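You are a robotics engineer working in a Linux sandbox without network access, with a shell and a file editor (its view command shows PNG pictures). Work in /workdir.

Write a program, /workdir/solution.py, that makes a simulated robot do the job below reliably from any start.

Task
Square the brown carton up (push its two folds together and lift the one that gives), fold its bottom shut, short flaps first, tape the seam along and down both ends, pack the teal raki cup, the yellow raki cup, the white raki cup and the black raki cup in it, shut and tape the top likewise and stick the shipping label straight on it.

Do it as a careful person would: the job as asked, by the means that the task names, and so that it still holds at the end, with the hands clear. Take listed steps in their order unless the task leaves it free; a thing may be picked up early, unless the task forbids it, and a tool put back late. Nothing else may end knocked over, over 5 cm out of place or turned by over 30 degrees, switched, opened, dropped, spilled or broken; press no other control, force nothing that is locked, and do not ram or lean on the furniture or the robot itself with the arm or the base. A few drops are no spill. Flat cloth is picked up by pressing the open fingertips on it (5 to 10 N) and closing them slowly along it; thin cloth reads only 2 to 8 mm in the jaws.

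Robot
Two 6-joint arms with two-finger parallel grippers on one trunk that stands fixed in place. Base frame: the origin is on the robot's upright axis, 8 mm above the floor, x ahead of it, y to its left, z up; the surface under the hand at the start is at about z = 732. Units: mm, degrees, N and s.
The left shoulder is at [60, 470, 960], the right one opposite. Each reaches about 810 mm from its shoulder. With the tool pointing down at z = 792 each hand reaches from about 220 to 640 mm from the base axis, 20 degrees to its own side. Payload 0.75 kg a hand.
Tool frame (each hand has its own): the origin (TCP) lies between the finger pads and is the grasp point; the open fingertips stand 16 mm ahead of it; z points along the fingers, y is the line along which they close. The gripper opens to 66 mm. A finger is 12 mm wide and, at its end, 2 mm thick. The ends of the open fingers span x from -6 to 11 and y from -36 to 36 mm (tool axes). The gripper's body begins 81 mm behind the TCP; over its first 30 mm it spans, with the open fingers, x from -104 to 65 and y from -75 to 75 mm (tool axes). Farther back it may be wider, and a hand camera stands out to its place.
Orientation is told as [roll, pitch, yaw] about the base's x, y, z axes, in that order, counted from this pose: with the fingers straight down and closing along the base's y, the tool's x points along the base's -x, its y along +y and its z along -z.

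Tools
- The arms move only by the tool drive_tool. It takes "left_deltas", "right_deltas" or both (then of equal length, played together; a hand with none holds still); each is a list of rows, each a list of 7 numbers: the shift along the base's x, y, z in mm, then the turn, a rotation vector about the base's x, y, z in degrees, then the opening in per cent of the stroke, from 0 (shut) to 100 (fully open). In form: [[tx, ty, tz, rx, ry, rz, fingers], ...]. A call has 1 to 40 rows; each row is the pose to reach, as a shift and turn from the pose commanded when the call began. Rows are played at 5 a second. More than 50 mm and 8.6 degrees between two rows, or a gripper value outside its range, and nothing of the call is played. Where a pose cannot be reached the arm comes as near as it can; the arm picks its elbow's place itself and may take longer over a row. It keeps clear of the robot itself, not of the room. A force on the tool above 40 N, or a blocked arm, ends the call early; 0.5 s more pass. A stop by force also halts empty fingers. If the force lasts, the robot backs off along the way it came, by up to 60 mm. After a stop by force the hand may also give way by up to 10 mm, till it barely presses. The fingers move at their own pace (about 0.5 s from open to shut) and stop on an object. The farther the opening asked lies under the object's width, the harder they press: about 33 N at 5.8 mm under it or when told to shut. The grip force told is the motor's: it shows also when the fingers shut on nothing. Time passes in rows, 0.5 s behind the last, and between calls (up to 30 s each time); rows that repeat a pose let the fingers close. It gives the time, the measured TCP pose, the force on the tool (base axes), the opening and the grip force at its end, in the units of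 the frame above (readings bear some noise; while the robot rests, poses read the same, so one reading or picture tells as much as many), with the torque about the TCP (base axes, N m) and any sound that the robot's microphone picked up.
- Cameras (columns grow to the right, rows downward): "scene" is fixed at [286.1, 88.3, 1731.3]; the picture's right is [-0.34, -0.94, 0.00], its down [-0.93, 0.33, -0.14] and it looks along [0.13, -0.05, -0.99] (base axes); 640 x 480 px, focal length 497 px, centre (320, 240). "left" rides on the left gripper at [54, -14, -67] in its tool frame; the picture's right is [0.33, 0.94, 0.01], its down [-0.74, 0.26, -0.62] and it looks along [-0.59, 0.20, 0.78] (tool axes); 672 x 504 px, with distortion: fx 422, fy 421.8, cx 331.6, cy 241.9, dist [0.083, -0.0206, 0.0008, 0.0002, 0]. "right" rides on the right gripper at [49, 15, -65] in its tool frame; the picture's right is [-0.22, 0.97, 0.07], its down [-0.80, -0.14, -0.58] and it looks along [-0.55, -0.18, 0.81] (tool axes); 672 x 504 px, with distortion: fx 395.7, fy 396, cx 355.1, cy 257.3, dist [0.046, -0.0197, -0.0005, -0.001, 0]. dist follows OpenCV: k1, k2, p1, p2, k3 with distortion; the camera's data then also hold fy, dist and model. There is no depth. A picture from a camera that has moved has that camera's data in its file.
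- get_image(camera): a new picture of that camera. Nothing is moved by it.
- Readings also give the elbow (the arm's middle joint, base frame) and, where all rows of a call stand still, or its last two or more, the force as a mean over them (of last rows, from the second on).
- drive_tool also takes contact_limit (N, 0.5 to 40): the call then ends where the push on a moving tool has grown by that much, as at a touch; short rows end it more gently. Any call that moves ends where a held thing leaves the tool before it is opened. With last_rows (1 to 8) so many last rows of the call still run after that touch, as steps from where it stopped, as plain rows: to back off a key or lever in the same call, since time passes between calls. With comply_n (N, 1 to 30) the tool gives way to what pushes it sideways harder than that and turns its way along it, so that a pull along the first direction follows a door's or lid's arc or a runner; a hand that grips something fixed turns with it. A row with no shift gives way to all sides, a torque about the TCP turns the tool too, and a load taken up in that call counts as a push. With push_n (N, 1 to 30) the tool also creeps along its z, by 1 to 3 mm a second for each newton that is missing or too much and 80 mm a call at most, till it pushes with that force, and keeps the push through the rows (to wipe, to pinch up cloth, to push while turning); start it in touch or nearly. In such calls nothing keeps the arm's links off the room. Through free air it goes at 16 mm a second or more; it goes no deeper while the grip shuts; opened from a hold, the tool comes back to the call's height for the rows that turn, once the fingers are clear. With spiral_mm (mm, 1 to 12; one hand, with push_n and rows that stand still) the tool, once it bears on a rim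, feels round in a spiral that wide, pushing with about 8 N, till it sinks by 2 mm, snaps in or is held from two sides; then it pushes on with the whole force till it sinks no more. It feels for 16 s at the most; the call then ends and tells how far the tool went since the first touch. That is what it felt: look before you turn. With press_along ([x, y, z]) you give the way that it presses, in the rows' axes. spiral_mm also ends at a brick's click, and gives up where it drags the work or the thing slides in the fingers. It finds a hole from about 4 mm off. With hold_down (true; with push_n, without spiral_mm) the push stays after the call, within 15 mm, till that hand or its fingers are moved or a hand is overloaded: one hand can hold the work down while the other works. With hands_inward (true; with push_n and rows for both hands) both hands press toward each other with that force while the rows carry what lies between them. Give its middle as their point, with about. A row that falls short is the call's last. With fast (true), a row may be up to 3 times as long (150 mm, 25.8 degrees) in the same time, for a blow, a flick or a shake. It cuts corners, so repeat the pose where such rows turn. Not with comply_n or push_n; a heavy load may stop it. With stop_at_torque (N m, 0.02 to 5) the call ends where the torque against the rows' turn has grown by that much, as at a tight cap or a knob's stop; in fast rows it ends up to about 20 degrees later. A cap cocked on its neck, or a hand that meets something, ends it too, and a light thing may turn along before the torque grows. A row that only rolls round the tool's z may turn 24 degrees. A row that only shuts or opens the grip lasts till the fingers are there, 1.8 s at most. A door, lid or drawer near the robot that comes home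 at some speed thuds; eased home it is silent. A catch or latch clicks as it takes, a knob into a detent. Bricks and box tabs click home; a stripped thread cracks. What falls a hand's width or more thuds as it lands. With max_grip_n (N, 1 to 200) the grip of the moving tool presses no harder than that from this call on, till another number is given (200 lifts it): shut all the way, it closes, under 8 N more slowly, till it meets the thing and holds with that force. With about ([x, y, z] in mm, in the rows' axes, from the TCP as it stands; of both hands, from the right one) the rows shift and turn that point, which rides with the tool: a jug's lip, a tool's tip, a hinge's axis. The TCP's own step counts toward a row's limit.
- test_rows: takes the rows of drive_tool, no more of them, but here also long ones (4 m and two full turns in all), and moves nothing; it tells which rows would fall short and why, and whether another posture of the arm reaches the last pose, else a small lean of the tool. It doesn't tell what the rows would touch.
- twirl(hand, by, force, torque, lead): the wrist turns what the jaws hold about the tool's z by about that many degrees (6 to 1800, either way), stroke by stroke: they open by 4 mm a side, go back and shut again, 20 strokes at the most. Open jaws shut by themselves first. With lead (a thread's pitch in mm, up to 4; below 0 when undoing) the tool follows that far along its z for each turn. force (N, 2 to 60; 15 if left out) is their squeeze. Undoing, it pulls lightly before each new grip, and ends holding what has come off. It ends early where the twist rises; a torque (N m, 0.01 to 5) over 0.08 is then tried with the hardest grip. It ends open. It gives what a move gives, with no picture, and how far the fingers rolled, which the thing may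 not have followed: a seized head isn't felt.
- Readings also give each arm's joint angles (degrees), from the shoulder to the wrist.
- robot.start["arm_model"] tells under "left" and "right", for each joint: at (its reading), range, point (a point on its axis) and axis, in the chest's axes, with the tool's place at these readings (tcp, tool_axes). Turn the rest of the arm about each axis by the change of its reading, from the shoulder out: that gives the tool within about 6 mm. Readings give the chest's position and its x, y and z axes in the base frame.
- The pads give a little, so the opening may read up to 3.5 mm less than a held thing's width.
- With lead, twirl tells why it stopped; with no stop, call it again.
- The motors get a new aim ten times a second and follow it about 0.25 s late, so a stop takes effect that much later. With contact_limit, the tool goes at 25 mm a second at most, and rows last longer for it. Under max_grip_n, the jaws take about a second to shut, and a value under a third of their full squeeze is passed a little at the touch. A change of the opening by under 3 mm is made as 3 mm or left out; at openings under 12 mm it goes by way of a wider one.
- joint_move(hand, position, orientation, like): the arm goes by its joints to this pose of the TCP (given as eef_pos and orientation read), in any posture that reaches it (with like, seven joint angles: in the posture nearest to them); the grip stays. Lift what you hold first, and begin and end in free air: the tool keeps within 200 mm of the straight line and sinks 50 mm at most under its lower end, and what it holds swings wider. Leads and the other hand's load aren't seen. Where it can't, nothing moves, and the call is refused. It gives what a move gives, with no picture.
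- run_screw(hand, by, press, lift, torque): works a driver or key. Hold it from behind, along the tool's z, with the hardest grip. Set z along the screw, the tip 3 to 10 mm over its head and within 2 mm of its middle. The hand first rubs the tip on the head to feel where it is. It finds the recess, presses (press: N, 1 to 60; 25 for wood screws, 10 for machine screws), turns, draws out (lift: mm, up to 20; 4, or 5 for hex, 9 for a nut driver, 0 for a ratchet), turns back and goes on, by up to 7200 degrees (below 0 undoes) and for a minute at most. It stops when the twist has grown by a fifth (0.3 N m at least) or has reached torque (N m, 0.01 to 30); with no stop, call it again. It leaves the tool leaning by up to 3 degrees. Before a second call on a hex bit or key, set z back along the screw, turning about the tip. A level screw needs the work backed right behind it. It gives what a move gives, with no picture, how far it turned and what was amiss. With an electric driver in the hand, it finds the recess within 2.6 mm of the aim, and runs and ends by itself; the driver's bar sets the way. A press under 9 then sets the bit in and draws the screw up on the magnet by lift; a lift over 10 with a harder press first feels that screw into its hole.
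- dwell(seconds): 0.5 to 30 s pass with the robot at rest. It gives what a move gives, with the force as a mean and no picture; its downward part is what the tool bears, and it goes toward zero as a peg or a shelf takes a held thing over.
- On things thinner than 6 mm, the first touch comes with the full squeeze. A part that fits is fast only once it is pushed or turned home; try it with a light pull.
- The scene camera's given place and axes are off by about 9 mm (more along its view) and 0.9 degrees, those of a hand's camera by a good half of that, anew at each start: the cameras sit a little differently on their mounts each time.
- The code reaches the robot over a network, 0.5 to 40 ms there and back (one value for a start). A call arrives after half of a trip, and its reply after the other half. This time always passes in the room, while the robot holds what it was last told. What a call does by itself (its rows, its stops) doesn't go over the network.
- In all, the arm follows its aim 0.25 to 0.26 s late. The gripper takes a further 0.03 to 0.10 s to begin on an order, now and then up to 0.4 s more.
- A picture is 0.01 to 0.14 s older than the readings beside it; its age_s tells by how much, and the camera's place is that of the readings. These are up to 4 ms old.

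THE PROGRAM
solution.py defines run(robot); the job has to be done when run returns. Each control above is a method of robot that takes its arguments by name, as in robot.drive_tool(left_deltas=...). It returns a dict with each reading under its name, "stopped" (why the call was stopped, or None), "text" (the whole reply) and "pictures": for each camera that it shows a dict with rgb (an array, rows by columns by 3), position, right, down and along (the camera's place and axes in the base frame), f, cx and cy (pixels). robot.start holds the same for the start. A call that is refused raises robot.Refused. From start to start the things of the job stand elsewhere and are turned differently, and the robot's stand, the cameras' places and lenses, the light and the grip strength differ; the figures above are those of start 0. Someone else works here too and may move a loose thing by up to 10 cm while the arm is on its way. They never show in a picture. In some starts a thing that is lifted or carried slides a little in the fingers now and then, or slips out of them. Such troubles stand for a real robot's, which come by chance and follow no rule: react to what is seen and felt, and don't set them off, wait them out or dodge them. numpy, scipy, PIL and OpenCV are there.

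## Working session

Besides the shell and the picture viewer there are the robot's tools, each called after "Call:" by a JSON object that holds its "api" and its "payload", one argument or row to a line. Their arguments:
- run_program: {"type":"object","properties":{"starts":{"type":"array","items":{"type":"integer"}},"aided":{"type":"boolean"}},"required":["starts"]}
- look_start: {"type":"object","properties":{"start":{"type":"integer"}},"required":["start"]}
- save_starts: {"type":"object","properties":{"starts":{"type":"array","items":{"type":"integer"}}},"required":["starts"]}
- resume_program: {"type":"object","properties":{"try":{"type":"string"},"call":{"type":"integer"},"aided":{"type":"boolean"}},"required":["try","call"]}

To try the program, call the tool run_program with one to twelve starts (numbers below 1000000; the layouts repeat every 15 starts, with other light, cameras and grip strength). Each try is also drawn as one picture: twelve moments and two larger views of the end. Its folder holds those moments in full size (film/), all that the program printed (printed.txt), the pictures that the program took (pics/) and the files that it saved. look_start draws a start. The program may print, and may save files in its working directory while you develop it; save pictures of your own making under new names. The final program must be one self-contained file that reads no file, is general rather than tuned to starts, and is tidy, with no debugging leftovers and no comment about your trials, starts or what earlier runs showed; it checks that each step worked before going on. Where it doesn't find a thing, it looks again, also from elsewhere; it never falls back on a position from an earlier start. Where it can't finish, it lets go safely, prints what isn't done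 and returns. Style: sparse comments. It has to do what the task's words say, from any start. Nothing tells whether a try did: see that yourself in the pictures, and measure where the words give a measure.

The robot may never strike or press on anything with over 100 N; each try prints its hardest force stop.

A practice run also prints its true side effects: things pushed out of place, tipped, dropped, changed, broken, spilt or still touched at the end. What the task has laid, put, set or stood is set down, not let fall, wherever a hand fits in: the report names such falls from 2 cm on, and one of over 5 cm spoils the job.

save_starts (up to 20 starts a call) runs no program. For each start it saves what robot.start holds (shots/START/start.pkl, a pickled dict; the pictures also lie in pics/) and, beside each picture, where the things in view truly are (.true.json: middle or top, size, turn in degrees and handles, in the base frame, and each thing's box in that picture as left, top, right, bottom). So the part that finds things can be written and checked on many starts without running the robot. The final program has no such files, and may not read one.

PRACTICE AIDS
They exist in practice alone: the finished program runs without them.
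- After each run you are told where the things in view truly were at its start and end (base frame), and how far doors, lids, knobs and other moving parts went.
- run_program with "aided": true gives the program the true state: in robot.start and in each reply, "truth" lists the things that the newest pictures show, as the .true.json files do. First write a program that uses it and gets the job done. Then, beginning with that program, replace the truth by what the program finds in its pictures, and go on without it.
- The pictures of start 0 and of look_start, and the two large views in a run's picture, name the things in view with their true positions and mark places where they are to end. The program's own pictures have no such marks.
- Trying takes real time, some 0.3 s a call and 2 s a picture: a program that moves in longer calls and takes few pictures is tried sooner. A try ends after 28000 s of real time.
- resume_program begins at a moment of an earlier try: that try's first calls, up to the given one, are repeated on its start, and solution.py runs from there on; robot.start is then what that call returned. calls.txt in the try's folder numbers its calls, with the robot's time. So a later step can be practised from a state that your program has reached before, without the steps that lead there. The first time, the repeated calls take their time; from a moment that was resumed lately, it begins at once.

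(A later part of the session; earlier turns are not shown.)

```bash
cd /workdir && cat src/80_job* 
```

```text
# ----------------------------------------------------------------- the job

# Where on the table both arms can do each kind of work (x, y, heading); taping: the bottom, the top.
FOLDING, PACKING, TAPING = (385, 70, -100), (350, -5, -105), ((392, 78, -135), (419, 77, -133))
LYING = (420, 70, -112)
QUARTERS = ((-1, 1), (1, 1), (-1, -1), (1, -1))
FLAT_EDGE = rectangle(-95, -117, 235, 117, 6)[::4]
ON_CARTON = ("carton", "table", "arm")


def raising(lying, spot, slant):
    """The poses of a hand that comes to the lying carton's flap (three), bends it up and stands the carton on the spot."""
    start, angles = place(*origin(lying.pose)[:2], spot[2, 3], heading(lying.pose)), np.linspace(90, 0, 7)
    way = tipping(start, spot, angles, lying.foot, np.interp(angles, [0, 20, 45, 80], [20, 25, 15, 0]))
    way = lip_pinch(lying.but(pose=way), slant, np.minimum(55 - angles, 0))
    return np.r_[shift(0, 0, vec(25, -7, 3)) @ lip_pinch(lying, slant, 0, 35, vec(60, 45, 0)),
                 way, shift(0, 0, -16) @ way[-1:]]


def down_to(spots, tilt=0):
    """The ways of a cup down to spots on the table."""
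    return [shift(0, 0, vec(56, 13, 2)) @ tumbled(*spot, yaw, tilt) for spot in spots for yaw in range(0, 360, 30)]


def cup_holds(cup, grip):
    """The ways of a hand down to that grip, in the cup's frame; a standing cup can be taken from any side."""
    up = cup[2, :3]
    return {yaw: shift(np.outer([60, 0], up)) @ turn(2, yaw) @ grip for yaw in range(0, 360, 20 if abs(up[2]) > 0.5 else 360)}


def sliding(carton, goal, side, slant):
    """The poses of a hand that comes to the standing carton's flap (three) and slides the carton to the goal."""
    way = lip_pinch(carton.but(pose=between(carton.pose, goal, 6)), slant, carton.folds[side], side=side)
    return np.r_[lip_pinch(carton, slant, carton.folds[side], 0, vec(70, 45, 0), side), way]


class Job(Bench):
    def attempt(self, step, *details):
        """Does a step; after a mishap it lets go, looks how things are now and takes the step up from there."""
        for tries in range(6):
            try:
                if tries and self.carton:
                    self.take_stock()
                return step(*details)
            except (Failed, self.robot.Refused) as failure:
                retried(self, failure)  # DEV
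                self.let_go()
                if tries == 5:
                    raise

    def let_go(self):
        """Puts down what the hands still hold and takes them clear."""
        for arm in self.arms:
            if arm.held and arm.held != "label" and arm.width < 1.5:
                self.lost.append(arm.held)
                self.things[arm.held] = shift(*origin(arm.pose)[:2], self.table)
                arm.hold(None)
            with suppress(Failed, self.robot.Refused):
                self.back_off(arm)
        for arm in self.arms[::-1]:
            with suppress(Failed, self.robot.Refused):
                if arm.held == "gun" and arm.grip[0, 3] < 0:
                    self.swing_gun(arm, self.on_plate())
                elif arm.held == "gun":
                    self.lay_gun(self.things["gun"])
                elif arm.held in CUPS:
                    self.set_cup(arm, self.cup_way(arm, down_to(self.free_spots(arm.held, arm), tilt_of(self.things[arm.held]))))
                if not arm.held:
                    self.rest(arm)

    def take_stock(self):
        self.see_carton()
        while self.lost:
            name = self.lost[-1]
            over_carton = self.carton.sealed and norm((self.things[name] - self.carton.pose)[:2, 3]) < 180
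            if not (name in CUPS and over_carton and self.spot_packed(name)):
                self.seek(name)
            self.lost.pop()
            if name == "gun":
                self.lost += [cup for cup in CUPS if cup in self.room and gap_to(self.room[name], origin(self.things[cup])) < 60]

    def station(self, spot):
        return place(spot[0], spot[1], self.table, spot[2])

    def stations(self):
        return [box(self.station(PACKING), [-115, -95, 0], [115, 95, 100]),
                *[box(self.station(spot), [-210, -110, 0], [130, 130, 100]) for spot in (FOLDING, *TAPING)]]

    def flat_at(self, spots):
        return place(spots[..., 0], spots[..., 1], self.table, spots[..., 2])

    def flat_spot(self):
        return np.r_[origin(self.carton.base)[:2], wrap(heading(self.carton.base) + 110) - 110]

    def slid(self, base, shear):
        """While it opens, the carton is pushed on to where the right hand can reach over it."""
        excess = np.clip(norm((origin(base) - self.right.shoulder)[:2]) - 680, 0, 150)
        return base @ shift(np.interp(shear, [26, 72], [0, excess]), 0, 0)

    def squaring(self, base, shear=FLAT):
        """The outermost poses of the left and of the right hand while they open the carton."""
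        half, end = self.slid(base, 42), self.slid(base, 90)
        return ([left_fold(base, 12, 70), left_fold(base, 12), left_fold(end), left_fold(end, 40, 20)],
                [right_fold(base, shear, gap=15, up=70), right_fold(base, shear, gap=15), right_fold(half, 42, 30),
                 right_fold(end, 90, 35, 10), right_fold(end, 145, 42, 10)])

    def squaring_ease(self, spot):
        """How easily the flat carton can be opened and stood up from there."""
        base, loose = self.flat_at(spot), ON_CARTON + CUPS + ("gun",)
        swept = [corners(Carton.lying(self.slid(base, shear), shear).panels()) for shear in (18, 50, 72)]
        ease = gap_to(self.obstacles(loose), np.r_[at(base, FLAT_EDGE), np.reshape(swept, (-1, 3))]).min() - 5
        works = list(zip(self.arms, self.squaring(base), (0, STROKE)))
        works += [(self.left, raising(Carton.lying(self.slid(base, 90), 90), self.station(FOLDING), 35), 30)]
        for arm, poses, opening in works:
            if ease > 0:
                ease = min(ease, self.rate(arm, poses, opening, loose)[0])
        return min(ease, 10)

    def squaring_spot(self):
        here = self.flat_spot()
        spots = grid(np.arange(380, 481, 15), np.arange(80, 341, 20), np.arange(-130, -87, 6)).reshape(-1, 3)
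        rated = []
        for spot in np.vstack([here, spots]):
            cramped = gap_to(self.room["gun"], at(self.flat_at(spot), rectangle(-260, -65, -95, 65, 30))).min() < 0
            effort = norm((spot - here) * [1, 1, 2])
            rated.append((self.squaring_ease(spot) - 3 * cramped - 3 * (effort > 0) - effort / 100, spot))
        self.robot.log('squaring', here, rated[0][0], max(rated, key=lambda r: r[0]))  # DEV
        return max(rated, key=lambda r: r[0])[1]

    def flat_way(self, goal, ignore):
        """Spots by which the flat carton gets to the goal."""
        here = self.flat_spot()
        detours = here + (goal - here) * self.random.uniform(0, 1, (400, 3)) + self.random.normal(0, [45, 45, 0], (400, 3))
        boxes = self.obstacles(ON_CARTON + ignore)
        for wanted in (25, 15, 5):
            nodes = route(here, goal, detours, vec(1, 1, 2.5),
                          lambda spots: gap_to(boxes, at(self.flat_at(spots), FLAT_EDGE)).min(-1), wanted)
            if nodes is not None:
                return np.vstack([here] + [np.linspace(a, b, int(norm((b - a) * [1, 1, 2.5]) / 15) + 2)[1:]
                                           for a, b in zip(nodes, nodes[1:])])
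        raise Failed("the flat carton is hemmed in")

    def make_room(self):
        goal = self.squaring_spot()
        way = self.flat_at(self.flat_way(goal, CUPS + ("gun",)))
        busy = [box(base, [-105, -127, 0], [245, 127, 100]) for base in way]
        busy += [box(way[-1], [-250, -60, 0], [340, 60, 100]), *self.stations()]
        for name in sorted(CUPS, key=lambda name: self.things[name][1, 3]):
            self.right_cup(name)
            cup = self.things[name]
            if gap_to(busy, origin(cup)) < CUP_RADIUS or not self.packable(cup, CUPS):
                self.park_cup(name, busy)
        self.park_gun(busy)
        self.drag(goal)

    # The cups

    def packable(self, foot, ignore):
        holds = foot @ turn(2, np.arange(0, 360, 60))[:, None] @ shift(0, 0, vec(0, 90)) @ cup_pinch(1, 15)
        return any(self.rate(arm, poses, 30, ON_CARTON + ignore, (0,))[0] > 12 for poses in holds for arm in self.arms)

    def free_spots(self, name, arm, busy=(), count=2):
        """Spots near a cup where it is out of the way and can be taken again."""
        spots = level(self.table, (430, 80), (170, 540), 20).reshape(-1, 3)
        spots = spots[norm((spots - arm.shoulder)[:, :2]) < 600]
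        worth = self.spare(spots + 25 * Z, busy, (name,)).clip(None, 60) - 0.08 * norm(spots - origin(self.things[name]))
        chosen = []
        for spot in spots[np.argsort(-worth)]:
            if all(norm(spot - other) > 15 * count for other in chosen) and self.packable(shift(spot), (name,)):
                chosen.append(spot)
                if len(chosen) == count:
                    break
        return chosen

    def park_cup(self, name, busy):
        ways = {arm: down_to(self.free_spots(name, arm, busy)) for arm in self.by_nearness(name)}
        arm, ways = self.take_cup(name, [(arm, cup_pinch(side, tilt), ways[arm])
                                         for arm in ways for tilt in (15, 25, 35, 45, 55) for side in (1, -1)])
        self.set_cup(arm, self.cup_way(arm, ways))

    def by_nearness(self, name):
        return sorted(self.arms, key=lambda arm: arm is not self.nearest_arm(origin(self.things[name])))

    def right_cup(self, name):
        """Stands a fallen cup up, by a quarter turn at a time; one that points the wrong way is laid anew first."""
        for _ in range(6):
            if not tilt_of(self.things[name]):
                return
            plans = (plan for arm in self.by_nearness(name) for plan in self.turnings(name, arm))
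            arm, ways = self.take_cup(name, plans, STROKE, 3)
            self.set_cup(arm, self.cup_way(arm, ways))
            self.seek(name)
        raise Failed(f"the {name} cup does not stand up")

    def turnings(self, name, arm):
        """Plans for take_cup that bring a fallen cup nearer to standing, the best first."""
        spots, lies = self.free_spots(name, arm, self.stations()[:1], 5), tilt_of(self.things[name]) == 90
        if lies:
            yield from [(arm, grip, down_to(spots)) for grip in CUP_RIGHTING]
        ways = [way for way in down_to(spots, 90)
                if any(self.rate(arm, way @ grip, STROKE, (name, "arm"), (0,))[0] > 6 for grip in CUP_RIGHTING)]
        for spin, slant, roll in itertools.product((0, 22, -22), (90, 110, 70, 125, 55, 135) if lies else (135,), (0, 180)):
            yield arm, cup_clasp(slant, roll, spin), ways

    def cup_ease(self, name, arm, grip, ways, opening=30):
        picks = [self.things[name] @ poses for poses in cup_holds(self.things[name], grip).values()]
        ease = 8
        for choices in (picks, [way @ grip for way in ways]):
            if ease > -2:
                ease = min(ease, max([self.rate(arm, poses, opening, (name, "arm"), (0,))[0] for poses in choices], default=-99))
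        return ease

    def take_cup(self, name, plans, opening=30, enough=8):
        """Lifts a cup by an easy one of the plans (arm, grip, ways down to its new place); returns its arm and ways."""
        rated = []
        for plan in plans:
            rated.append((self.cup_ease(name, *plan, opening), plan))
            if rated[-1][0] >= enough:
                break
        arm, grip, ways = max(rated, key=lambda r: r[0])[1]
        self.rest(self.other(arm))
        yaw = self.approach(name, arm, cup_holds(self.things[name], grip), opening)
        pose = self.things[name] @ turn(2, yaw) @ grip
        self.move(arm.to([shift(0, 0, 30) @ pose, pose]), step=6)
        self.grasp(arm, name + " cup", opening - 28, opening - 10, 22)
        arm.hold(name, grip, CUP_SHAPE)
        del self.room[name]
        self.move(arm.to(shift(0, 0, 40) @ pose), step=8)
        return arm, ways

    def cup_way(self, arm, ways):
        return ways[self.reach(arm, {k: way @ arm.grip for k, way in enumerate(ways)}, 0, ("table", "carton"), (0,), 4)]

    def set_cup(self, arm, way):
        name, poses = arm.held, way @ arm.grip
        self.move(arm.to(poses[1:-1]), step=10)
        self.move(arm.to(poses[-1]), step=3)
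        if arm.width < 1.5:
            raise Failed(f"the {name} cup has slipped")
        arm.hold(None)
        self.put(name, way[-1] if tilt_of(way[-1]) else shift(origin(way[-1])))
        self.open(arm, min(arm.width + 18, STROKE))
        self.move(arm.to(poses[-2::-1]), step=10)

    def berth(self, u, w):
        """The roomiest place for a cup in one quarter of the carton."""
        places = grid(u * np.arange(22, 41, 3), w * np.arange(21, 37, 3)).reshape(-1, 2)
        return max(places, key=lambda place: min(self.elbow_room(place), 58) - 0.1 * norm(place - [34 * u, 30 * w]))

    def away_from(self, name):
        """A spot to which the standing carton can be slid so that a hand gets at that cup."""
        def worth(spot):
            way = between(self.station(PACKING), self.station(spot), 4)
            rim = at(way, rectangle(-LENGTH / 2, -WIDTH / 2, LENGTH / 2, WIDTH / 2, 25)[::5])
            room = min(norm(rim[-1] - origin(self.things[name])).min(), 130)
            return room + 9 * min(self.spare(rim, (), ("carton",)).min(), 12) - 0.2 * norm(spot - PACKING)

        return max(PACKING + grid(range(-25, 76, 25), range(-90, 181, 30), [0]).reshape(-1, 3), key=worth)

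    def pack(self, name):
        def plans():
            return [(arm, cup_pinch(np.sign(berth.prod()), 15), down_into(self.carton, berth)) for arm in self.arms[::-1]]

        self.set_up(PACKING)
        if name in self.berths:
            return
        berth = max((self.berth(*quarter) for quarter in QUARTERS), key=lambda berth: min(self.elbow_room(berth), 55))
        if tilt_of(self.things[name]) or all(self.cup_ease(name, *plan) <= -2 for plan in plans()):
            self.set_up(self.away_from(name))
            if tilt_of(self.things[name]):
                self.right_cup(name)
            else:
                self.park_cup(name, self.stations())
            self.set_up(PACKING)
        arm, _ = self.take_cup(name, plans())
        self.set_cup(arm, self.close_in(lambda carton: self.cup_way(arm, down_into(carton, berth)), [arm]))
        seen = self.spot(name, [self.picture(arm)], level(self.table + 2 * CARD, origin(self.things[name])[:2], (60, 60)), 15)
        del self.room[name]
        self.robot.log('packed', berth, cuplog(self, name, self.carton.pose))  # DEV
        if seen:
            self.berths[name] = at(inv(self.carton.pose), origin(self.things[name]))
        elif not self.spot_packed(name):
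            self.lost.append(name)
            raise Failed(f"the {name} cup is not in the carton")

    # The tape gun

    def gun_ease(self, pose, pitches=(TAPING_PITCH,)):
< truncated lines 289-577 >
...(30, 40, 50))}}
            return way, {arm: options[self.reach(arm, options, 50 * (arm is left), ("carton", "arm"))]
                         for arm, options in holds.items()}

        left, right = self.arms
        way, ways = self.close_in(plan, self.arms)
        self.put_carton(way.but(pose=way.pose[-1]), self.carton)
        self.move(*[arm.to(ways[arm][1:3]) for arm in self.arms], step=5)
        self.move(*[arm.to(ways[arm][2:-1], push=-6 * arm.sign * way.pose[2:-1, :3, 0]) for arm in self.arms], step=6)
        self.move(*[arm.to(ways[arm][-2:]) for arm in self.arms], step=5)
        self.see_carton()

    def turn_over(self):
        if not self.carton.sealed:
            STATE['top'] = True  # DEV
            self.put_carton(Carton(self.carton.pose @ turn(0, 180), 90, sealed=True))
        self.set_up(PACKING)

    def shut(self):
        if self.carton.folds[FRONT] < 30:
            self.set_up(FOLDING)
            self.crease_short_flaps()
            self.hold_short_flaps()
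        if self.carton.folds[BACK] < 30:
            self.fold_long_flaps()
        if self.carton.folds[BACK] < 30:
            raise Failed("the flaps do not stay folded")

    def crease_short_flaps(self):
        def plan(carton):
            for arm, side in hands:
                poses = [shift(0, 0, 60) @ short_push(carton, side, 0, 10)]
                self.reach(arm, poses + [short_push(carton, side, fold) for fold in (0, 45, 102)], 22, ("carton", "arm"), (0,))

        def bend(folds, force=0, gap=0):
            shapes = [(carton.but(shear=np.interp(fold, [10, 35], [carton.shear, 90])), fold) for fold in folds]
            self.move(*[arm.to([short_push(shape, side, fold, gap) for shape, fold in shapes],
                               push=[-force * min(1, fold / 40) * shape.flap(side, fold)[:3, 2] for shape, fold in shapes])
                        for arm, side in hands], step=5)

        hands = list(zip(self.arms, (LEFT, RIGHT)))
        self.close_in(plan, self.arms)
        carton = self.carton
        self.put_carton(carton.but(shear=89, folds=CREASED), carton)
        bend([0], gap=7)
        for folds in ([0, 15, 30, 45, 60, 75, 90, 102], [80, 102]):
            bend(folds, 3)
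            bend([80, 55])
        bend([50], gap=15)
        self.see_carton()
        if self.carton.folds[LEFT] < 30:
            raise Failed("the short flaps do not bend")

    def hold_short_flaps(self):
        """Ends with the left hand on both of them."""
        def plan(carton):
            spans = [short_span(carton, fold) for fold in (56, 70, 85, 100)]
            holds = [short_hold(carton, fold) for fold in (56, 70, 85, 96)]
            self.reach(right, [short_hold(carton, 56, 15)] + holds, 60, ("carton", "arm"))
            self.reach(left, [shift(-40 * carton.pose[:3, 0]) @ short_span(carton, 56, 30)] + spans, STROKE, ("carton", "arm"))
            return carton, spans, holds

        left, right = self.arms
        carton, spans, holds = self.close_in(plan, self.arms)
        self.move(right.to(holds, push=-4 * Z), step=4)
        self.move(left.to(short_span(carton, 56, 8)), step=8)
        self.move(left.to(spans, push=-2 * Z), step=4)
        self.move(left.to(spans[-1], push=-10 * Z))
        self.move(right.to(shift(along(carton.pose, [60, 0, 40])) @ right.target), step=10)
        rep(self, 'span')  # DEV
        self.put_carton(carton.but(folds=(0, 100, 0, 100)), carton)

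    def fold_long_flaps(self):
        """Folds them over the short flaps, and by them turns the carton to where it is taped."""
        def take(arm, folds):
            side, fold = sides[arm], carton.folds[sides[arm]]
            folds = np.maximum(folds, fold)
            slants[arm] = self.reach(arm, {slant: np.r_[
                long_pinch(carton, side, fold, slant, vec(70, 0)), long_pinch(carton, side, folds, slant),
                long_pinch(turning, side, 44, slant), long_pinch(turned, side, ends[arm], slant)]
                for slant in (55, 48, 42, 62, 35)}, 30, ("carton", "arm"))
            self.move(arm.to(long_pinch(carton, side, fold, slants[arm])), step=7)
            self.grasp(arm, "long flap", 1.2, 6)
            bend(arm, carton, folds)

        def leg(arm, shape, folds):
            poses = long_pinch(shape, sides[arm], np.array(folds), slants[arm])
            twist = -np.clip(6 * np.array(folds), 0, 200)[..., None] * shape.wall(sides[arm])[..., :3, 0]
            return arm.to(poses, push=np.c_[np.tile(-2 * Z, (len(poses), 1)), twist])

        def bend(arm, shape, folds):
            self.move(leg(arm, shape, folds), step=6)

        def release(arm, fold):
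            self.move(arm.to(arm.target))
            self.open(arm, 20)
            self.move(arm.to(long_pinch(turned, sides[arm], fold, slants[arm], 70)), step=10)

        left, right = self.arms
        carton, turned = self.carton, self.standing(TAPING[self.carton.sealed])
        turning = carton.but(pose=shift(0, 0, vec(5, 5, 5, 5, 5, 0)) @ between(carton.pose, turned.pose, 6))
        sides, slants = {left: BACK, right: FRONT}, {}
        ends = {left: vec(47, 52), right: vec(60, 75, 88)}
        take(right, [10, 20, 30, 38])
        if left.push.any():
            self.move(left.to(shift(0, 0, 100) @ left.target), step=6)
            self.move(left.to(shift(along(carton.pose, [-80, 0, 40])) @ left.target))
        self.put_carton(*[shape.but(folds=folds) for folds in (HALF_SHUT, CREASED) for shape in (carton, turned)])
        take(left, [10, 20, 32, 44])
        self.move(*[leg(arm, turning, [44] * 6) for arm in self.arms], step=7)
        rep(self, 'turned')  # DEV
        bend(right, turned, [*ends[right], 65, 42])
        release(right, 42)
        bend(left, turned, ends[left])
        self.put_carton(*[turned.but(shear=90, folds=folds) for folds in (SHUT, HALF_SHUT, CREASED)])
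        seam = seam_of(turned)
        self.reach(right, [press(seam, -40, 5, h, 0, 55) for h in (85, 0)], STROKE, ("carton", "arm"))
        self.move(right.to(press(seam, -40, 5, 36, 0, 55), push=-4 * Z), step=5)
        release(left, 52)
        self.press_shut(seam, -40, 0, 55)
        self.move(right.to(press(seam, -40, 0, 70, 0, 55)), step=6)
        self.see_carton()

    def press_shut(self, seam, s, stagger, pitch):
        """The right hand comes down on both long flaps, then draws its fingertips straight toward the seam."""
        for across, force in ((61, 10), (52, 11), (43, 13), (35, 15), (28, 18)):
            pose = press(seam, s, 0, 0, atan2(stagger, across), pitch)
            self.move(self.right.to(pose, norm([stagger, across]), -force * Z), step=5)
        rep(self, 'pressed', self.right)  # DEV

    def present_gun(self):
        """Brings the gun to the carton and sees how it sits in the hand."""
        left, right = self.arms
        self.rest(right)
        self.park_gun(self.stations())
        self.take_gun([TAPING_PITCH])
        seam = seam_of(self.carton)
        self.reach(left, gun_on(seam, *np.r_[TAPE_READY[:1], TAPE_ALONG[:4]].T[:3]) @ left.grip, 0, ("carton", "arm"), (0,), 4)
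        gun = at(left.target @ inv(left.grip), [150, 0, -29])
        views = [self.look(right, gun, along(seam, eye)) for eye in ([210, -210, 60], [40, -280, 80])]
        grip, fit = find_grip(self.picture(left), views, left.pose)
        self.robot.log('grip', gfmt(grip), round(fit, 2), self.robot.truth and gfmt(true_grip(self)))  # DEV
        if fit < 1.1:
            raise Failed("the tape gun sits badly in the hand")
        self.carry_gun(grip)
        self.move(left.to(shift(60 * seam[:3, 1]) @ left.target), step=8)

    def taping_grip(self, seam):
        """The grip on the gun, canted about the roller as little as brings its whole way within reach."""
        way = gun_on(seam, *np.vstack([TAPE_READY, TAPE_UP, TAPE_ALONG, TAPE_DOWN, TAPE_OFF]).T[:3])
        grips = shift(ROLLER) @ turn(1, vec(0, 2.5, -2.5, 5, -5)) @ shift(-ROLLER) @ self.left.grip
        eases = [min(self.rate(self.left, way @ grip, 0, ("carton", "arm"), (0,))[0], 5) for grip in grips]
        self.robot.log('cant', np.array(eases))  # DEV
        if max(eases) < -2:
            raise Failed("the seam is out of reach")
        return grips[np.argmax(eases)]

    def tape(self):
        def done():
            return self.carton.folds[BACK] > 80 and taped(self.views, self.carton)

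        if self.carton.folds[BACK] < 80:
            self.set_up(TAPING[self.carton.sealed])
        if not done():
            self.present_gun()
            self.see_carton()
            self.lay_tape(seam_of(self.carton))
            self.lay_gun(self.things["gun"])
            self.see_carton()
        STATE['red'] = []; taped(self.views, self.carton); self.robot.log('red', STATE['red'])  # DEV
        if not done():
            raise Failed("the tape does not lie all along the seam")

    def lay_tape(self, seam):
        """Rolls it up one end, along the seam and down the other end, while the right hand holds the flaps; cuts it."""
        def roll(*way, step=3):
            s, h, lean, forward, up = np.vstack(way).T
            poses, force = gun_on(seam, s, h, lean) @ grip, along(seam, vec(forward, 0, up))
            twist = np.cross(at(seam, vec(s, 0, h)) - origin(poses), force)
            self.move(left.to(poses, push=np.c_[force, twist]), step=step)
            rollerlog(self, f'{s[-1]} {h[-1]} {lean[-1]}', roller())  # DEV
            return self.heard

        def roller():
            return at(inv(seam) @ left.pose @ inv(grip), ROLLER)

        left, right = self.arms
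        grip = self.taping_grip(seam)
        self.reach(right, press(seam, 42, 0, vec(85, 0), 23, 44), STROKE, ("carton", "arm"), (0,))
        self.press_shut(seam, 42, 26, 44)
        roll(TAPE_READY, step=8)
        give = 0
        for h in (-40, *range(-40, -17, 3)):
            sticks = "rip" in roll([give - 110, h, -29, 4.5, 0])
            # What the gun gives in the grip is missing from the push.
            give = np.clip(roller()[0] + 106, 0, 16)
            if sticks:
                break
        else:
            raise Failed("the tape does not stick")
        self.put_carton(*[self.carton.but(folds=folds) for folds in (SHUT, TAPED)])
        self.guesses.reverse()  # DEV
        roll([give - 110, h + 5, -29, 4.5, 0])
        for lift in give + vec(0, 10, 20):
            roll(TAPE_UP[:2] + [give, 0, 0, 0, 0], TAPE_UP[2:4] + [0, lift, 0, 0, 0], TAPE_UP[4:])
            if roller()[0] > -90:
                break
        else:
            raise Failed("the roller does not get over the carton's edge")
        self.move(right.to([press(seam, 48, 0, 25, 42, 44), press(seam, 30, -56, 35, 48, 40)]), step=8)
        self.move(right.to(press(seam, -10, -48, 20, 55, 35), 0), step=12)
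        roll(TAPE_ALONG, step=4)
        # Under the weight of both hands at once, the carton would sway on its open flaps.
        self.move(right.to(press(seam, 0, 0, 12, 48, 40)), step=10)
        self.move(right.to(press(seam, 0, 0, 0, 48, 40), push=-19 * Z), step=5)
        rep(self, 'side', right)  # DEV
        roll(TAPE_DOWN, step=4)
        for h in range(-27, -40, -3):
            # The more the gun gives, the lower the roller already is.
            if roll([110, h, 66, -5, -1]) or roller() @ (X + Z) < 68:
                break
        for lean in range(60, 14, -5):
            if "snap" in roll([110, h - 2, lean, -3, 0]):
                break
        roll(TAPE_OFF, step=6)
        self.move(right.to(press(seam, 0, 0, 70, 48, 40)), step=6)

    # The label

    def take_label(self):
        arm, (s, h) = self.right, LABEL_PEEL.T
        self.rest(self.left)
        holds = {(pitch, askew): label_pinch(s, 0, h, pitch, askew) for askew in (0, 15, 25) for pitch in (20, 27, 34)}
        hold = holds[self.approach("label", arm, holds, 24, (0, 180))]
        way = self.things["label"] @ hold
        self.move(arm.to(way[1:3]), step=5)
        self.open(arm, 0, max_grip_n=200)
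        self.move(arm.to(way[3:]), step=5)
        arm.hold("label", balls=LABEL_SHAPE)
        lablog(self, 'peeled')  # DEV

    def stick_label(self):
        def plan(carton):
            spots = {aside: seam_of(carton) @ shift(0, aside, 0) for aside in (-26, 26)}
            spot = spots[self.reach(right, {k: spot @ straight for k, spot in spots.items()}, 0, ("carton", "arm"), step=4)]
            self.face(left, origin(spot) + 60 * Z, along(spot, [30, 0, 240]))
            return spot

        left, right = self.arms
        s, h, pitch = LABEL_LAY.T
        straight = label_pinch(s, 0, h, pitch, 0)
        if not right.held:
            self.take_label()
        spot = self.close_in(plan, [left])
        roll = 180 * (right.pose[:3, 0] @ (spot @ straight[0])[:3, 0] < 0)
        (slid, aside, askew), fit = find_pinch(self.picture(left), right.pose @ turn(2, roll))
        lablog(self, f'over {slid:.1f} {aside:.1f} {askew:.1f} fit {fit:.2f}', spot)  # DEV
        if fit < 0.3:
            right.hold(None)
            raise Failed("the label is not in the hand")
        way = spot @ label_pinch(s + slid, aside, h, pitch, askew)
        self.reach(right, way, 0, ("carton", "arm"), step=4)
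        self.move(right.to(way[:-2]), step=4)
        self.dab_label(spot, [(25, 0)])
        self.open(right, 8)
        right.hold(None)
        self.label = spot
        self.move(right.to(way[-2:]), step=4)
        self.move(left.to(shift(0, 0, 50) @ left.target), step=6)

    def dab_label(self, label, points):
        """Presses on the points in turn, and stays on the last; a stroke would drag the carton along."""
        s, aside, h = np.vstack([(*points[0], 50), *[(*point, h) for point in points for h in (12, 0, 12)]]).T
        ways = {pitch: press(label, s, aside, h, -90, pitch) for pitch in (72, 60)}
        way = ways[self.reach(self.left, ways, 0, ("carton", "arm"))]
        for k in range(2, len(way), 3):
            self.move(self.left.to(way[k - 2:k]), step=8)
            self.move(self.left.to(way[k], push=-7 * Z), step=3)
            rep(self, 'dab', self.left)  # DEV

    def see_label(self):
        """The label's pose on the carton; it has to lie straight and within the top."""
        self.see_carton()
        top = seam_of(self.carton)
        label = inv(top) @ self.label
        crooked = wrap(heading(label), 180)
        self.robot.log('label', origin(label), round(crooked, 1)); lablog(self, 'true', top)  # DEV
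        overhang = np.abs(at(label, LABEL_OUTLINE[0])[:, :2]) - vec(LENGTH, WIDTH) / 2 - CARD
        if abs(crooked) > 8 or overhang.max() > 0:
            raise Failed("the label does not lie straight on the carton")
        return top @ place(*origin(label), crooked)

    def smooth_label(self):
        self.rest(self.right)
        self.dab_label(self.see_label(), [(9, 0), (-9, 0), (-27, 0), (-45, 24), (-45, -24), (45, -24), (45, 24)])
        self.move(self.left.to(shift(0, 0, 50) @ self.left.target), step=6)
        self.see_label()
```

```bash
cd /workdir && sed -n 285,580p src/80_job.py
```

```text
    # The tape gun

    def gun_ease(self, pose, pitches=(TAPING_PITCH,)):
        return max(self.rate(self.left, pose @ GUN_HOLDS[pitch], 50, ("gun", "arm"), (0,))[0] for pitch in pitches)

    def gun_places(self, x, y, headings, busy=()):
        """Poses for the gun on the table, roomy and near ones first."""
        poses = place(*grid(x, y, [self.table + GUN_LIES], headings).reshape(-1, 4).T)
        spare = (self.spare(at(poses, GUN_SHAPE[3:, :3]), busy, ("gun",)) - GUN_SHAPE[3:, 3]).min(1)
        spare = np.minimum(spare, gap_to(self.obstacles(("table", "trunk", "gun")) + list(busy), at(poses, [-50, 0, 0])) - 18)
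        worth = spare.clip(None, 20) - 0.05 * np.array([distance(pose, self.things["gun"]) for pose in poses])
        return poses[np.argsort(-worth)]

    def park_gun(self, busy):
        """Sees to it that the gun lies out of the way, and so that it can be taken for taping."""
        here = self.things["gun"]
        if gun_misses(busy, here) and self.gun_ease(here) > 2:
            return
        for pose in self.gun_places(range(280, 461, 20), range(300, 641, 20), range(-30, 61, 10), busy):
            if self.gun_ease(pose) > 9:
                self.take_gun()
                return self.lay_gun(pose)
        raise Failed("there is no room for the tape gun")

    def on_plate(self):
        return place(*origin(self.things["gun"])[:2], self.table + GUN_LIES, heading(self.things["gun"]))

    def fetch_gun(self):
        """Lays a gun that is upside down or out of reach where the left hand can take it."""
        here, loose = self.things["gun"], ("gun", "table", "arm")
        holds = {hold: inv(here) @ self.on_plate() @ gun_lift(*hold)
                 for hold in itertools.product((0, 12, -12), (0, 120, 240, -130), (90, 65, 115, 45, 135))}
        arm = max(self.arms, key=lambda arm: min(max(self.rate(arm, here @ way, 40, loose)[0] for way in holds.values()), 3))
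        self.rest(self.other(arm))
        way = holds[self.approach("gun", arm, holds, 40, (0, 180))]
        roll = turn(2, 180 * (here[2, 2] * arm.target[:3, 0] @ here[:3, 0] < 0))
        for goal in self.gun_places(range(260, 541, 30), range(250, 641, 30), range(-180, 180, 20)):
            if (gun_misses(self.obstacles(loose), goal) and self.gun_ease(goal, GUN_HOLDS) > 5
                    and self.rate(self.left, goal @ gun_swing() @ roll, 50, loose, (0,))[0] > 3):
                break
        else:
            raise Failed("there is no room for the tape gun")
        self.robot.log('fetch', arm.name, fmt(goal))  # DEV
        self.move(arm.to(self.things["gun"] @ way[:2]), step=8)
        self.grasp(arm, "tape gun", 17, 32, 14)
        del self.room["gun"]
        arm.hold("gun", gun_pinch(HANDLE_END - 5, 0, 0) @ roll, GUN_SHAPE, 3, GUN_MIDDLE)
        self.move(arm.to(self.things["gun"] @ way[2:]), step=10)
        gunlog(self, arm, 'hangs')  # DEV
        if arm is self.left:
            self.swing_gun(arm, goal)
        else:
            self.hand_gun_over()
            self.lay_gun(goal)

    def swing_gun(self, arm, pose):
        way = pose @ gun_swing() @ turn(2, 180 * (arm.grip[2, 0] < 0))
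        self.reach(arm, way, 0, ("table", "leaflet"), (0,), 3)
        gunlog(self, arm, 'over')  # DEV
        self.move(arm.to(way), step=8)
        gunlog(self, arm, 'swung')  # DEV
        arm.hold(None)
        self.put("gun", pose)
        self.open(arm, 50)
        self.move(arm.to(shift(0, 0, 80) @ way[-1]), step=10)

    def hand_gun_over(self):
        left, right = self.arms
        ways = {right: shift(vec(0, -60), 0, 0) @ right.grip, left: gun_grip(44, vec(90, 0), 80)}
        spots = grid(range(320, 481, 40), range(-160, 41, 40), [self.table + 350], range(0, 181, 20)).reshape(-1, 4)
        pose = max(place(*spots.T) @ turn(1, 90),
                   key=lambda pose: min(self.rate(arm, pose @ way, 50, ("arm",), (0,))[0] for arm, way in ways.items()))
        for arm, way in ways.items():
            self.reach(arm, pose @ way, 50 * (arm is left), ("arm",), (0,), 3)
        gunlog(self, right, 'offered')  # DEV
        self.move(left.to(pose @ ways[left]), step=8)
        self.grasp(left, "tape gun", 17, 26)
        self.carry_gun(ways[left][1], DROOPING_SHAPE)
        right.hold(None)
        self.open(right, 50)
        self.move(right.to(pose @ ways[right]), step=10)
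        gunlog(self, left, 'taken')  # DEV
        self.rest(right)

    def take_gun(self, pitches=tuple(GUN_HOLDS)):
        arm = self.left
        if self.gun_ease(self.things["gun"], GUN_HOLDS) < 0:
            self.fetch_gun()
        pitch = self.approach("gun", arm, {pitch: GUN_HOLDS[pitch] for pitch in pitches}, 50)
        grip = self.things["gun"] @ GUN_HOLDS[pitch][1]
        self.move(arm.to([shift(0, 0, 45) @ grip, grip]), step=8)
        self.grasp(arm, "tape gun", 17, 26)
        del self.room["gun"]
        self.carry_gun(gun_grip(45, 0, 40))
        self.move(arm.to(shift(0, 0, 2 * pitch + 10) @ grip), step=6)

    def carry_gun(self, grip, shape=GUN_SHAPE):
        self.left.hold("gun", grip, shape, 4, GUN_MIDDLE)

    def lay_gun(self, pose):
        arm = self.left
        ways = [shift(0, 0, vec(2 * (pitch - TAPING_PITCH), 1)) @ pose @ hold for pitch, hold in GUN_HOLDS.items()]
        touching = ("table", "carton", "leaflet")
        way = max(ways, key=lambda way: min(self.rate(arm, way, 0, touching, (0,))[0], 5))
        self.reach(arm, way, 0, touching, (0,), 4)
        for height in (20, 14, 8, 4, 0):
            self.move(arm.to(shift(0, 0, height) @ way[1]), step=4)
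            if (arm.pose - arm.target)[2, 3] > 4:
                break
        self.robot.log('laid', height, arm.force)  # DEV
        arm.hold(None)
        self.put("gun", pose)
        self.open(arm, 50)
        self.move(arm.to(way[0]), step=10)

    def return_gun(self):
        self.seek("gun")
        if gun_misses(self.room["carton"], self.gun_home) and distance(self.things["gun"], self.gun_home) > 30:
            self.take_gun()
            self.lay_gun(self.gun_home)

    # The carton

    def drag(self, goal):
        """Slides the flat carton to the goal under two fingertips."""
        dots = grid([-60, 0, 70, 140, 200], [-80, 0, 80], [9]).reshape(-1, 3)
        apart, lopsided = norm(dots[:, None] - dots), norm((dots[:, None] + dots) / 2 - dots.mean(0))
        for _ in range(8):
            if norm((self.flat_spot() - goal) * [1, 1, 2.5]) < (20 if self.squaring_ease(self.flat_spot()) > 2 else 4):
                return
            way = self.flat_at(self.flat_way(goal, ()))
            poses = {arm: dab(arm, np.swapaxes(at(way, dots), 0, 1)) for arm in self.arms}
            free, shapes = (apart > 150)[..., None], []
            for arm, axis in zip(self.arms, (1, 0)):
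                q = np.expand_dims(arm.ik(poses[arm], 1), axis)
                free = free & (arm.margin(q) > 4) & (self.clearance(arm, q, 0, ON_CARTON) > 8)
                shapes.append(arm.shape(q, 0))
            count = np.cumprod(free & (shape_gap(*shapes) > 20), 2).sum(2)
            pair = np.unravel_index((count + apart / 200 - lopsided / 40).argmax(), count.shape)
            self.robot.log('drag', self.flat_spot(), goal, dots[list(pair)].ravel(), count[pair], len(way))  # DEV
            if count[pair] < 2:
                break
            slides = {arm: poses[arm][k, :count[pair]] for arm, k in zip(self.arms, pair)}
            for arm, slide in slides.items():
                self.reach(arm, np.r_[shift(0, 0, 45) @ slide[:1], slide], 0, ON_CARTON)
            self.move(*[arm.to(shift(0, 0, 12) @ slide[0]) for arm, slide in slides.items()], step=10)
            self.move(*[arm.to(slide[0], push=-5 * Z) for arm, slide in slides.items()], step=3)
            self.move(*[arm.to(slide[1:], push=2 * unit(np.diff(at(slide, TIP), axis=0)) - 5 * Z)
                        for arm, slide in slides.items()], step=8)
            rep(self, 'dragged')  # DEV
            self.move(*[arm.to([arm.target, shift(0, 0, 45) @ arm.target]) for arm in self.arms], step=10)
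            self.put_carton(Carton.lying(way[count[pair] - 1], FLAT))
            self.see_carton()
        raise Failed("the flat carton does not go where it can be opened")

    def fingertips(self):
        """Where each hand's lower fingertip is."""
        return [min(at(arm.pose, TIP + np.outer([-1, 1], Y) * arm.width / 2), key=lambda tip: tip[2])
                for arm in self.arms]

    def squeeze(self, base, shear, force, up):
        """Pushes the folds together, the right one as high as it is at that shear. Tells how far apart they are."""
        push = force * along(base, [cos(0.42 * shear), 0, sin(0.42 * shear)])
        base = self.slid(base, shear)
        self.move(self.left.to(left_fold(base), push=push * [1, 1, 0] - 2 * Z * (shear < 30)),
                  self.right.to(right_fold(base, shear, np.interp(shear, [26, 56], [20, 35]), up=up), push=-push), step=3)
        return norm(np.subtract(*self.fingertips()))

    def crack(self, base, height):
        """Opens the flat carton a little. Returns the right hand's offset in height, or None if it does not give.

        It gives only to fingertips right on the lines of its folds, so their heights are taken from the table.
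        """
        left, right = self.arms
        self.move(left.to(left_fold(base, 18, 15)), right.to(right_fold(base, 0, up=12)), step=8)
        felt = CARD
        for _ in range(3):
            self.move(left.to(left_fold(base, 18, -2), push=-2 * Z),
                      right.to(right_fold(base, 0, up=felt - 7), push=-2 * Z), step=2)
            felt = self.fingertips()[1][2] - base[2, 3]
        wanted = base[2, 3] + felt + height
        up, miss = felt + height - 12, 0
        for _ in range(6):
            up += 0.85 * miss
            self.move(right.to(right_fold(base, FLAT, up=up)), step=2)
            miss = wanted - self.fingertips()[1][2]
            if miss < 0.4:
                break
        self.move(left.to(left_fold(base, up=-1), push=3 * base[:3, 0] - 2 * Z), step=2)
        flat = self.squeeze(base, FLAT, 5, up)
        if abs(flat - LENGTH - WIDTH) > 7:
            raise Failed("the fingertips missed the carton's folds")
        hardest = min(13, left.strength(base[:3, 0]), right.strength(base[:3, 0]))
        for shear, force in ((7, 8), (11, hardest - 1), (15, hardest), (20, 9), (26, 8)):
            span = self.squeeze(base, shear, force, up)
        self.robot.log('crack', np.r_[wanted - base[2, 3], miss, hardest, flat, flat - span], self.robot.box()[1])  # DEV
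        if span < flat - 3.5:
            return up
        self.squeeze(base, 10, 6, up)
        for force in (4, 0):
            self.squeeze(base @ shift(-9, 0, 0), 4, force, up)
        self.move(left.to(left_fold(base, 18, 2)), right.to(right_fold(base, 4, up=up)), step=3)
        return None

    def square(self):
        def plan(carton):
            for arm, poses, opening in zip(self.arms, self.squaring(carton.base, carton.shear), (0, STROKE)):
                self.reach(arm, poses, opening, ON_CARTON)

        left, right = self.arms
        flat = self.carton.shear < FLAT + 2
        if flat:
            self.make_room()
        self.close_in(plan, self.arms)
        base, slack = self.carton.base @ shift(9, 0, 0), self.carton.shear
        if flat:
            tries = (self.crack(base, height) for height in (7.9, 8.7, 7.1))
            high = next((high for high in tries if high is not None), None)
            if high is None:
                raise Failed("the flat carton does not give")
        else:
            high = CARD / 2 * (1 - cos(slack))
            self.move(left.to(left_fold(base, 18, 2)), right.to(right_fold(base, slack, up=high)), step=6)
            self.squeeze(base, slack, 2, high)
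        self.guesses += [Carton.lying(self.slid(base, 60), shear) for shear in (FLAT, 20, 50, 80)]
        for shear, force in ((32, 7), (42, 5.5), (56, 4), (72, 3.5)):
            if shear > slack:
                self.squeeze(base, shear, max(force * (shear - slack) / (shear - FLAT), 2), high)
                rep(self, f'squeezed {shear}')  # DEV
        base = self.slid(base, 90)
        for shear, down in ((80, 4), (88, 7), (95, 11)):
            self.move(left.to(left_fold(base, up=2), push=2 * base[:3, 0]),
                      right.to(right_fold(base, shear, 35, 10, up=high), push=along(base, [-3, 0, -down])), step=5)
        self.move(left.to([left_fold(base, 20, 4), left_fold(base, 40, 20)]),
                  right.to([right_fold(base, shear, 38, 10, up=high) for shear in (100, 105)], push=along(base, [-2, 0, -10])), step=6)
        self.put_carton(Carton.lying(base, 89), *self.guesses)
        self.rest(left)
        arc = [right_fold(base, shear, 42, 10, up=high) for shear in np.linspace(95, 141, 6)]
        for _ in range(5):
            self.move(right.to(arc[1:], push=along(base, [-1, 0, -6])), step=7)
            self.move(right.to(arc[-2::-1], push=-4 * Z), step=7)
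        self.move(right.to([right_fold(base, shear, 38, 10, up=high + up) for shear, up in ((90, 2), (84, 2), (82, 40))]), step=4)
        self.see_carton()

    def lead(self, ways, spot):
        """Takes the carton to the spot by an open long flap, along the easiest of ways(carton)."""
        def plan(carton):
            options = ways(carton)
            return options[self.reach(arm, options, 38, ("carton", "arm"))]

        arm = self.left
        self.rest(self.right)
        way = self.close_in(plan, [arm])
        self.move(arm.to(way[1:3]), step=7)
        self.grasp(arm, "carton's flap", 1.2, 22)
        self.put_carton(self.standing(spot), self.carton)
        self.move(arm.to(way[3:-1]), step=7)
        self.move(arm.to(way[-1]), step=3)
        rep(self, 'down', arm)  # DEV
        self.open(arm, 24)
        self.move(arm.to(way[-1] @ shift(0, 0, -60)), step=10)
        self.see_carton()

    def standing(self, spot):
        return self.carton.but(pose=self.station(spot) @ shift(0, 0, self.carton.foot))

    def set_up(self, spot):
        """Has the carton stand square on the spot with its mouth up, however it is now."""
        for _ in range(6):
            mouth, goal = self.carton.pose[2, 2], self.standing(spot).pose
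            if mouth < -0.5:
                self.lay_down()
            elif mouth < 0.5 and self.carton.shear < 87:
                self.square()
            elif mouth < 0.5:
                self.lead(lambda carton: {a: raising(carton, self.station(spot), a) for a in (30, 40, 15, 0)}, spot)
            elif distance(self.carton.pose, goal) > 40:
                holds = list(itertools.product((BACK, FRONT), (30, 15, 45, 58)))
                self.lead(lambda carton: {hold: sliding(carton, goal, *hold) for hold in holds}, spot)
            else:
                return
        raise Failed("the carton does not stand where it should")

    def lay_down(self):
        """Tips the carton from its open flaps on to its side, between both hands."""
        def plan(carton):
            here = place(*origin(carton.pose)[:2], self.table, heading(carton.pose))
            way = tipping(here, self.station(LYING), np.linspace(180, 90, 7), carton.foot, 0)
            way = carton.but(pose=np.r_[way[[0, 0, 0]], shift(0, 0, 15) @ way, way[[-1, -1]]])
            gaps = np.r_[25, 8, np.zeros(9), 20]
            holds = {left: {around: clasp(way, around, gaps) for around in (10, -10, 30, 50, 70)},
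                     right: {a: pivot(way, *a, gaps) for a in itertools.product((45, 35), (30, 40, 50))}}
            return way, {arm: options[self.reach(arm, options, 50 * (arm is left), ("carton", "arm"))]
                         for arm, options in holds.items()}
```

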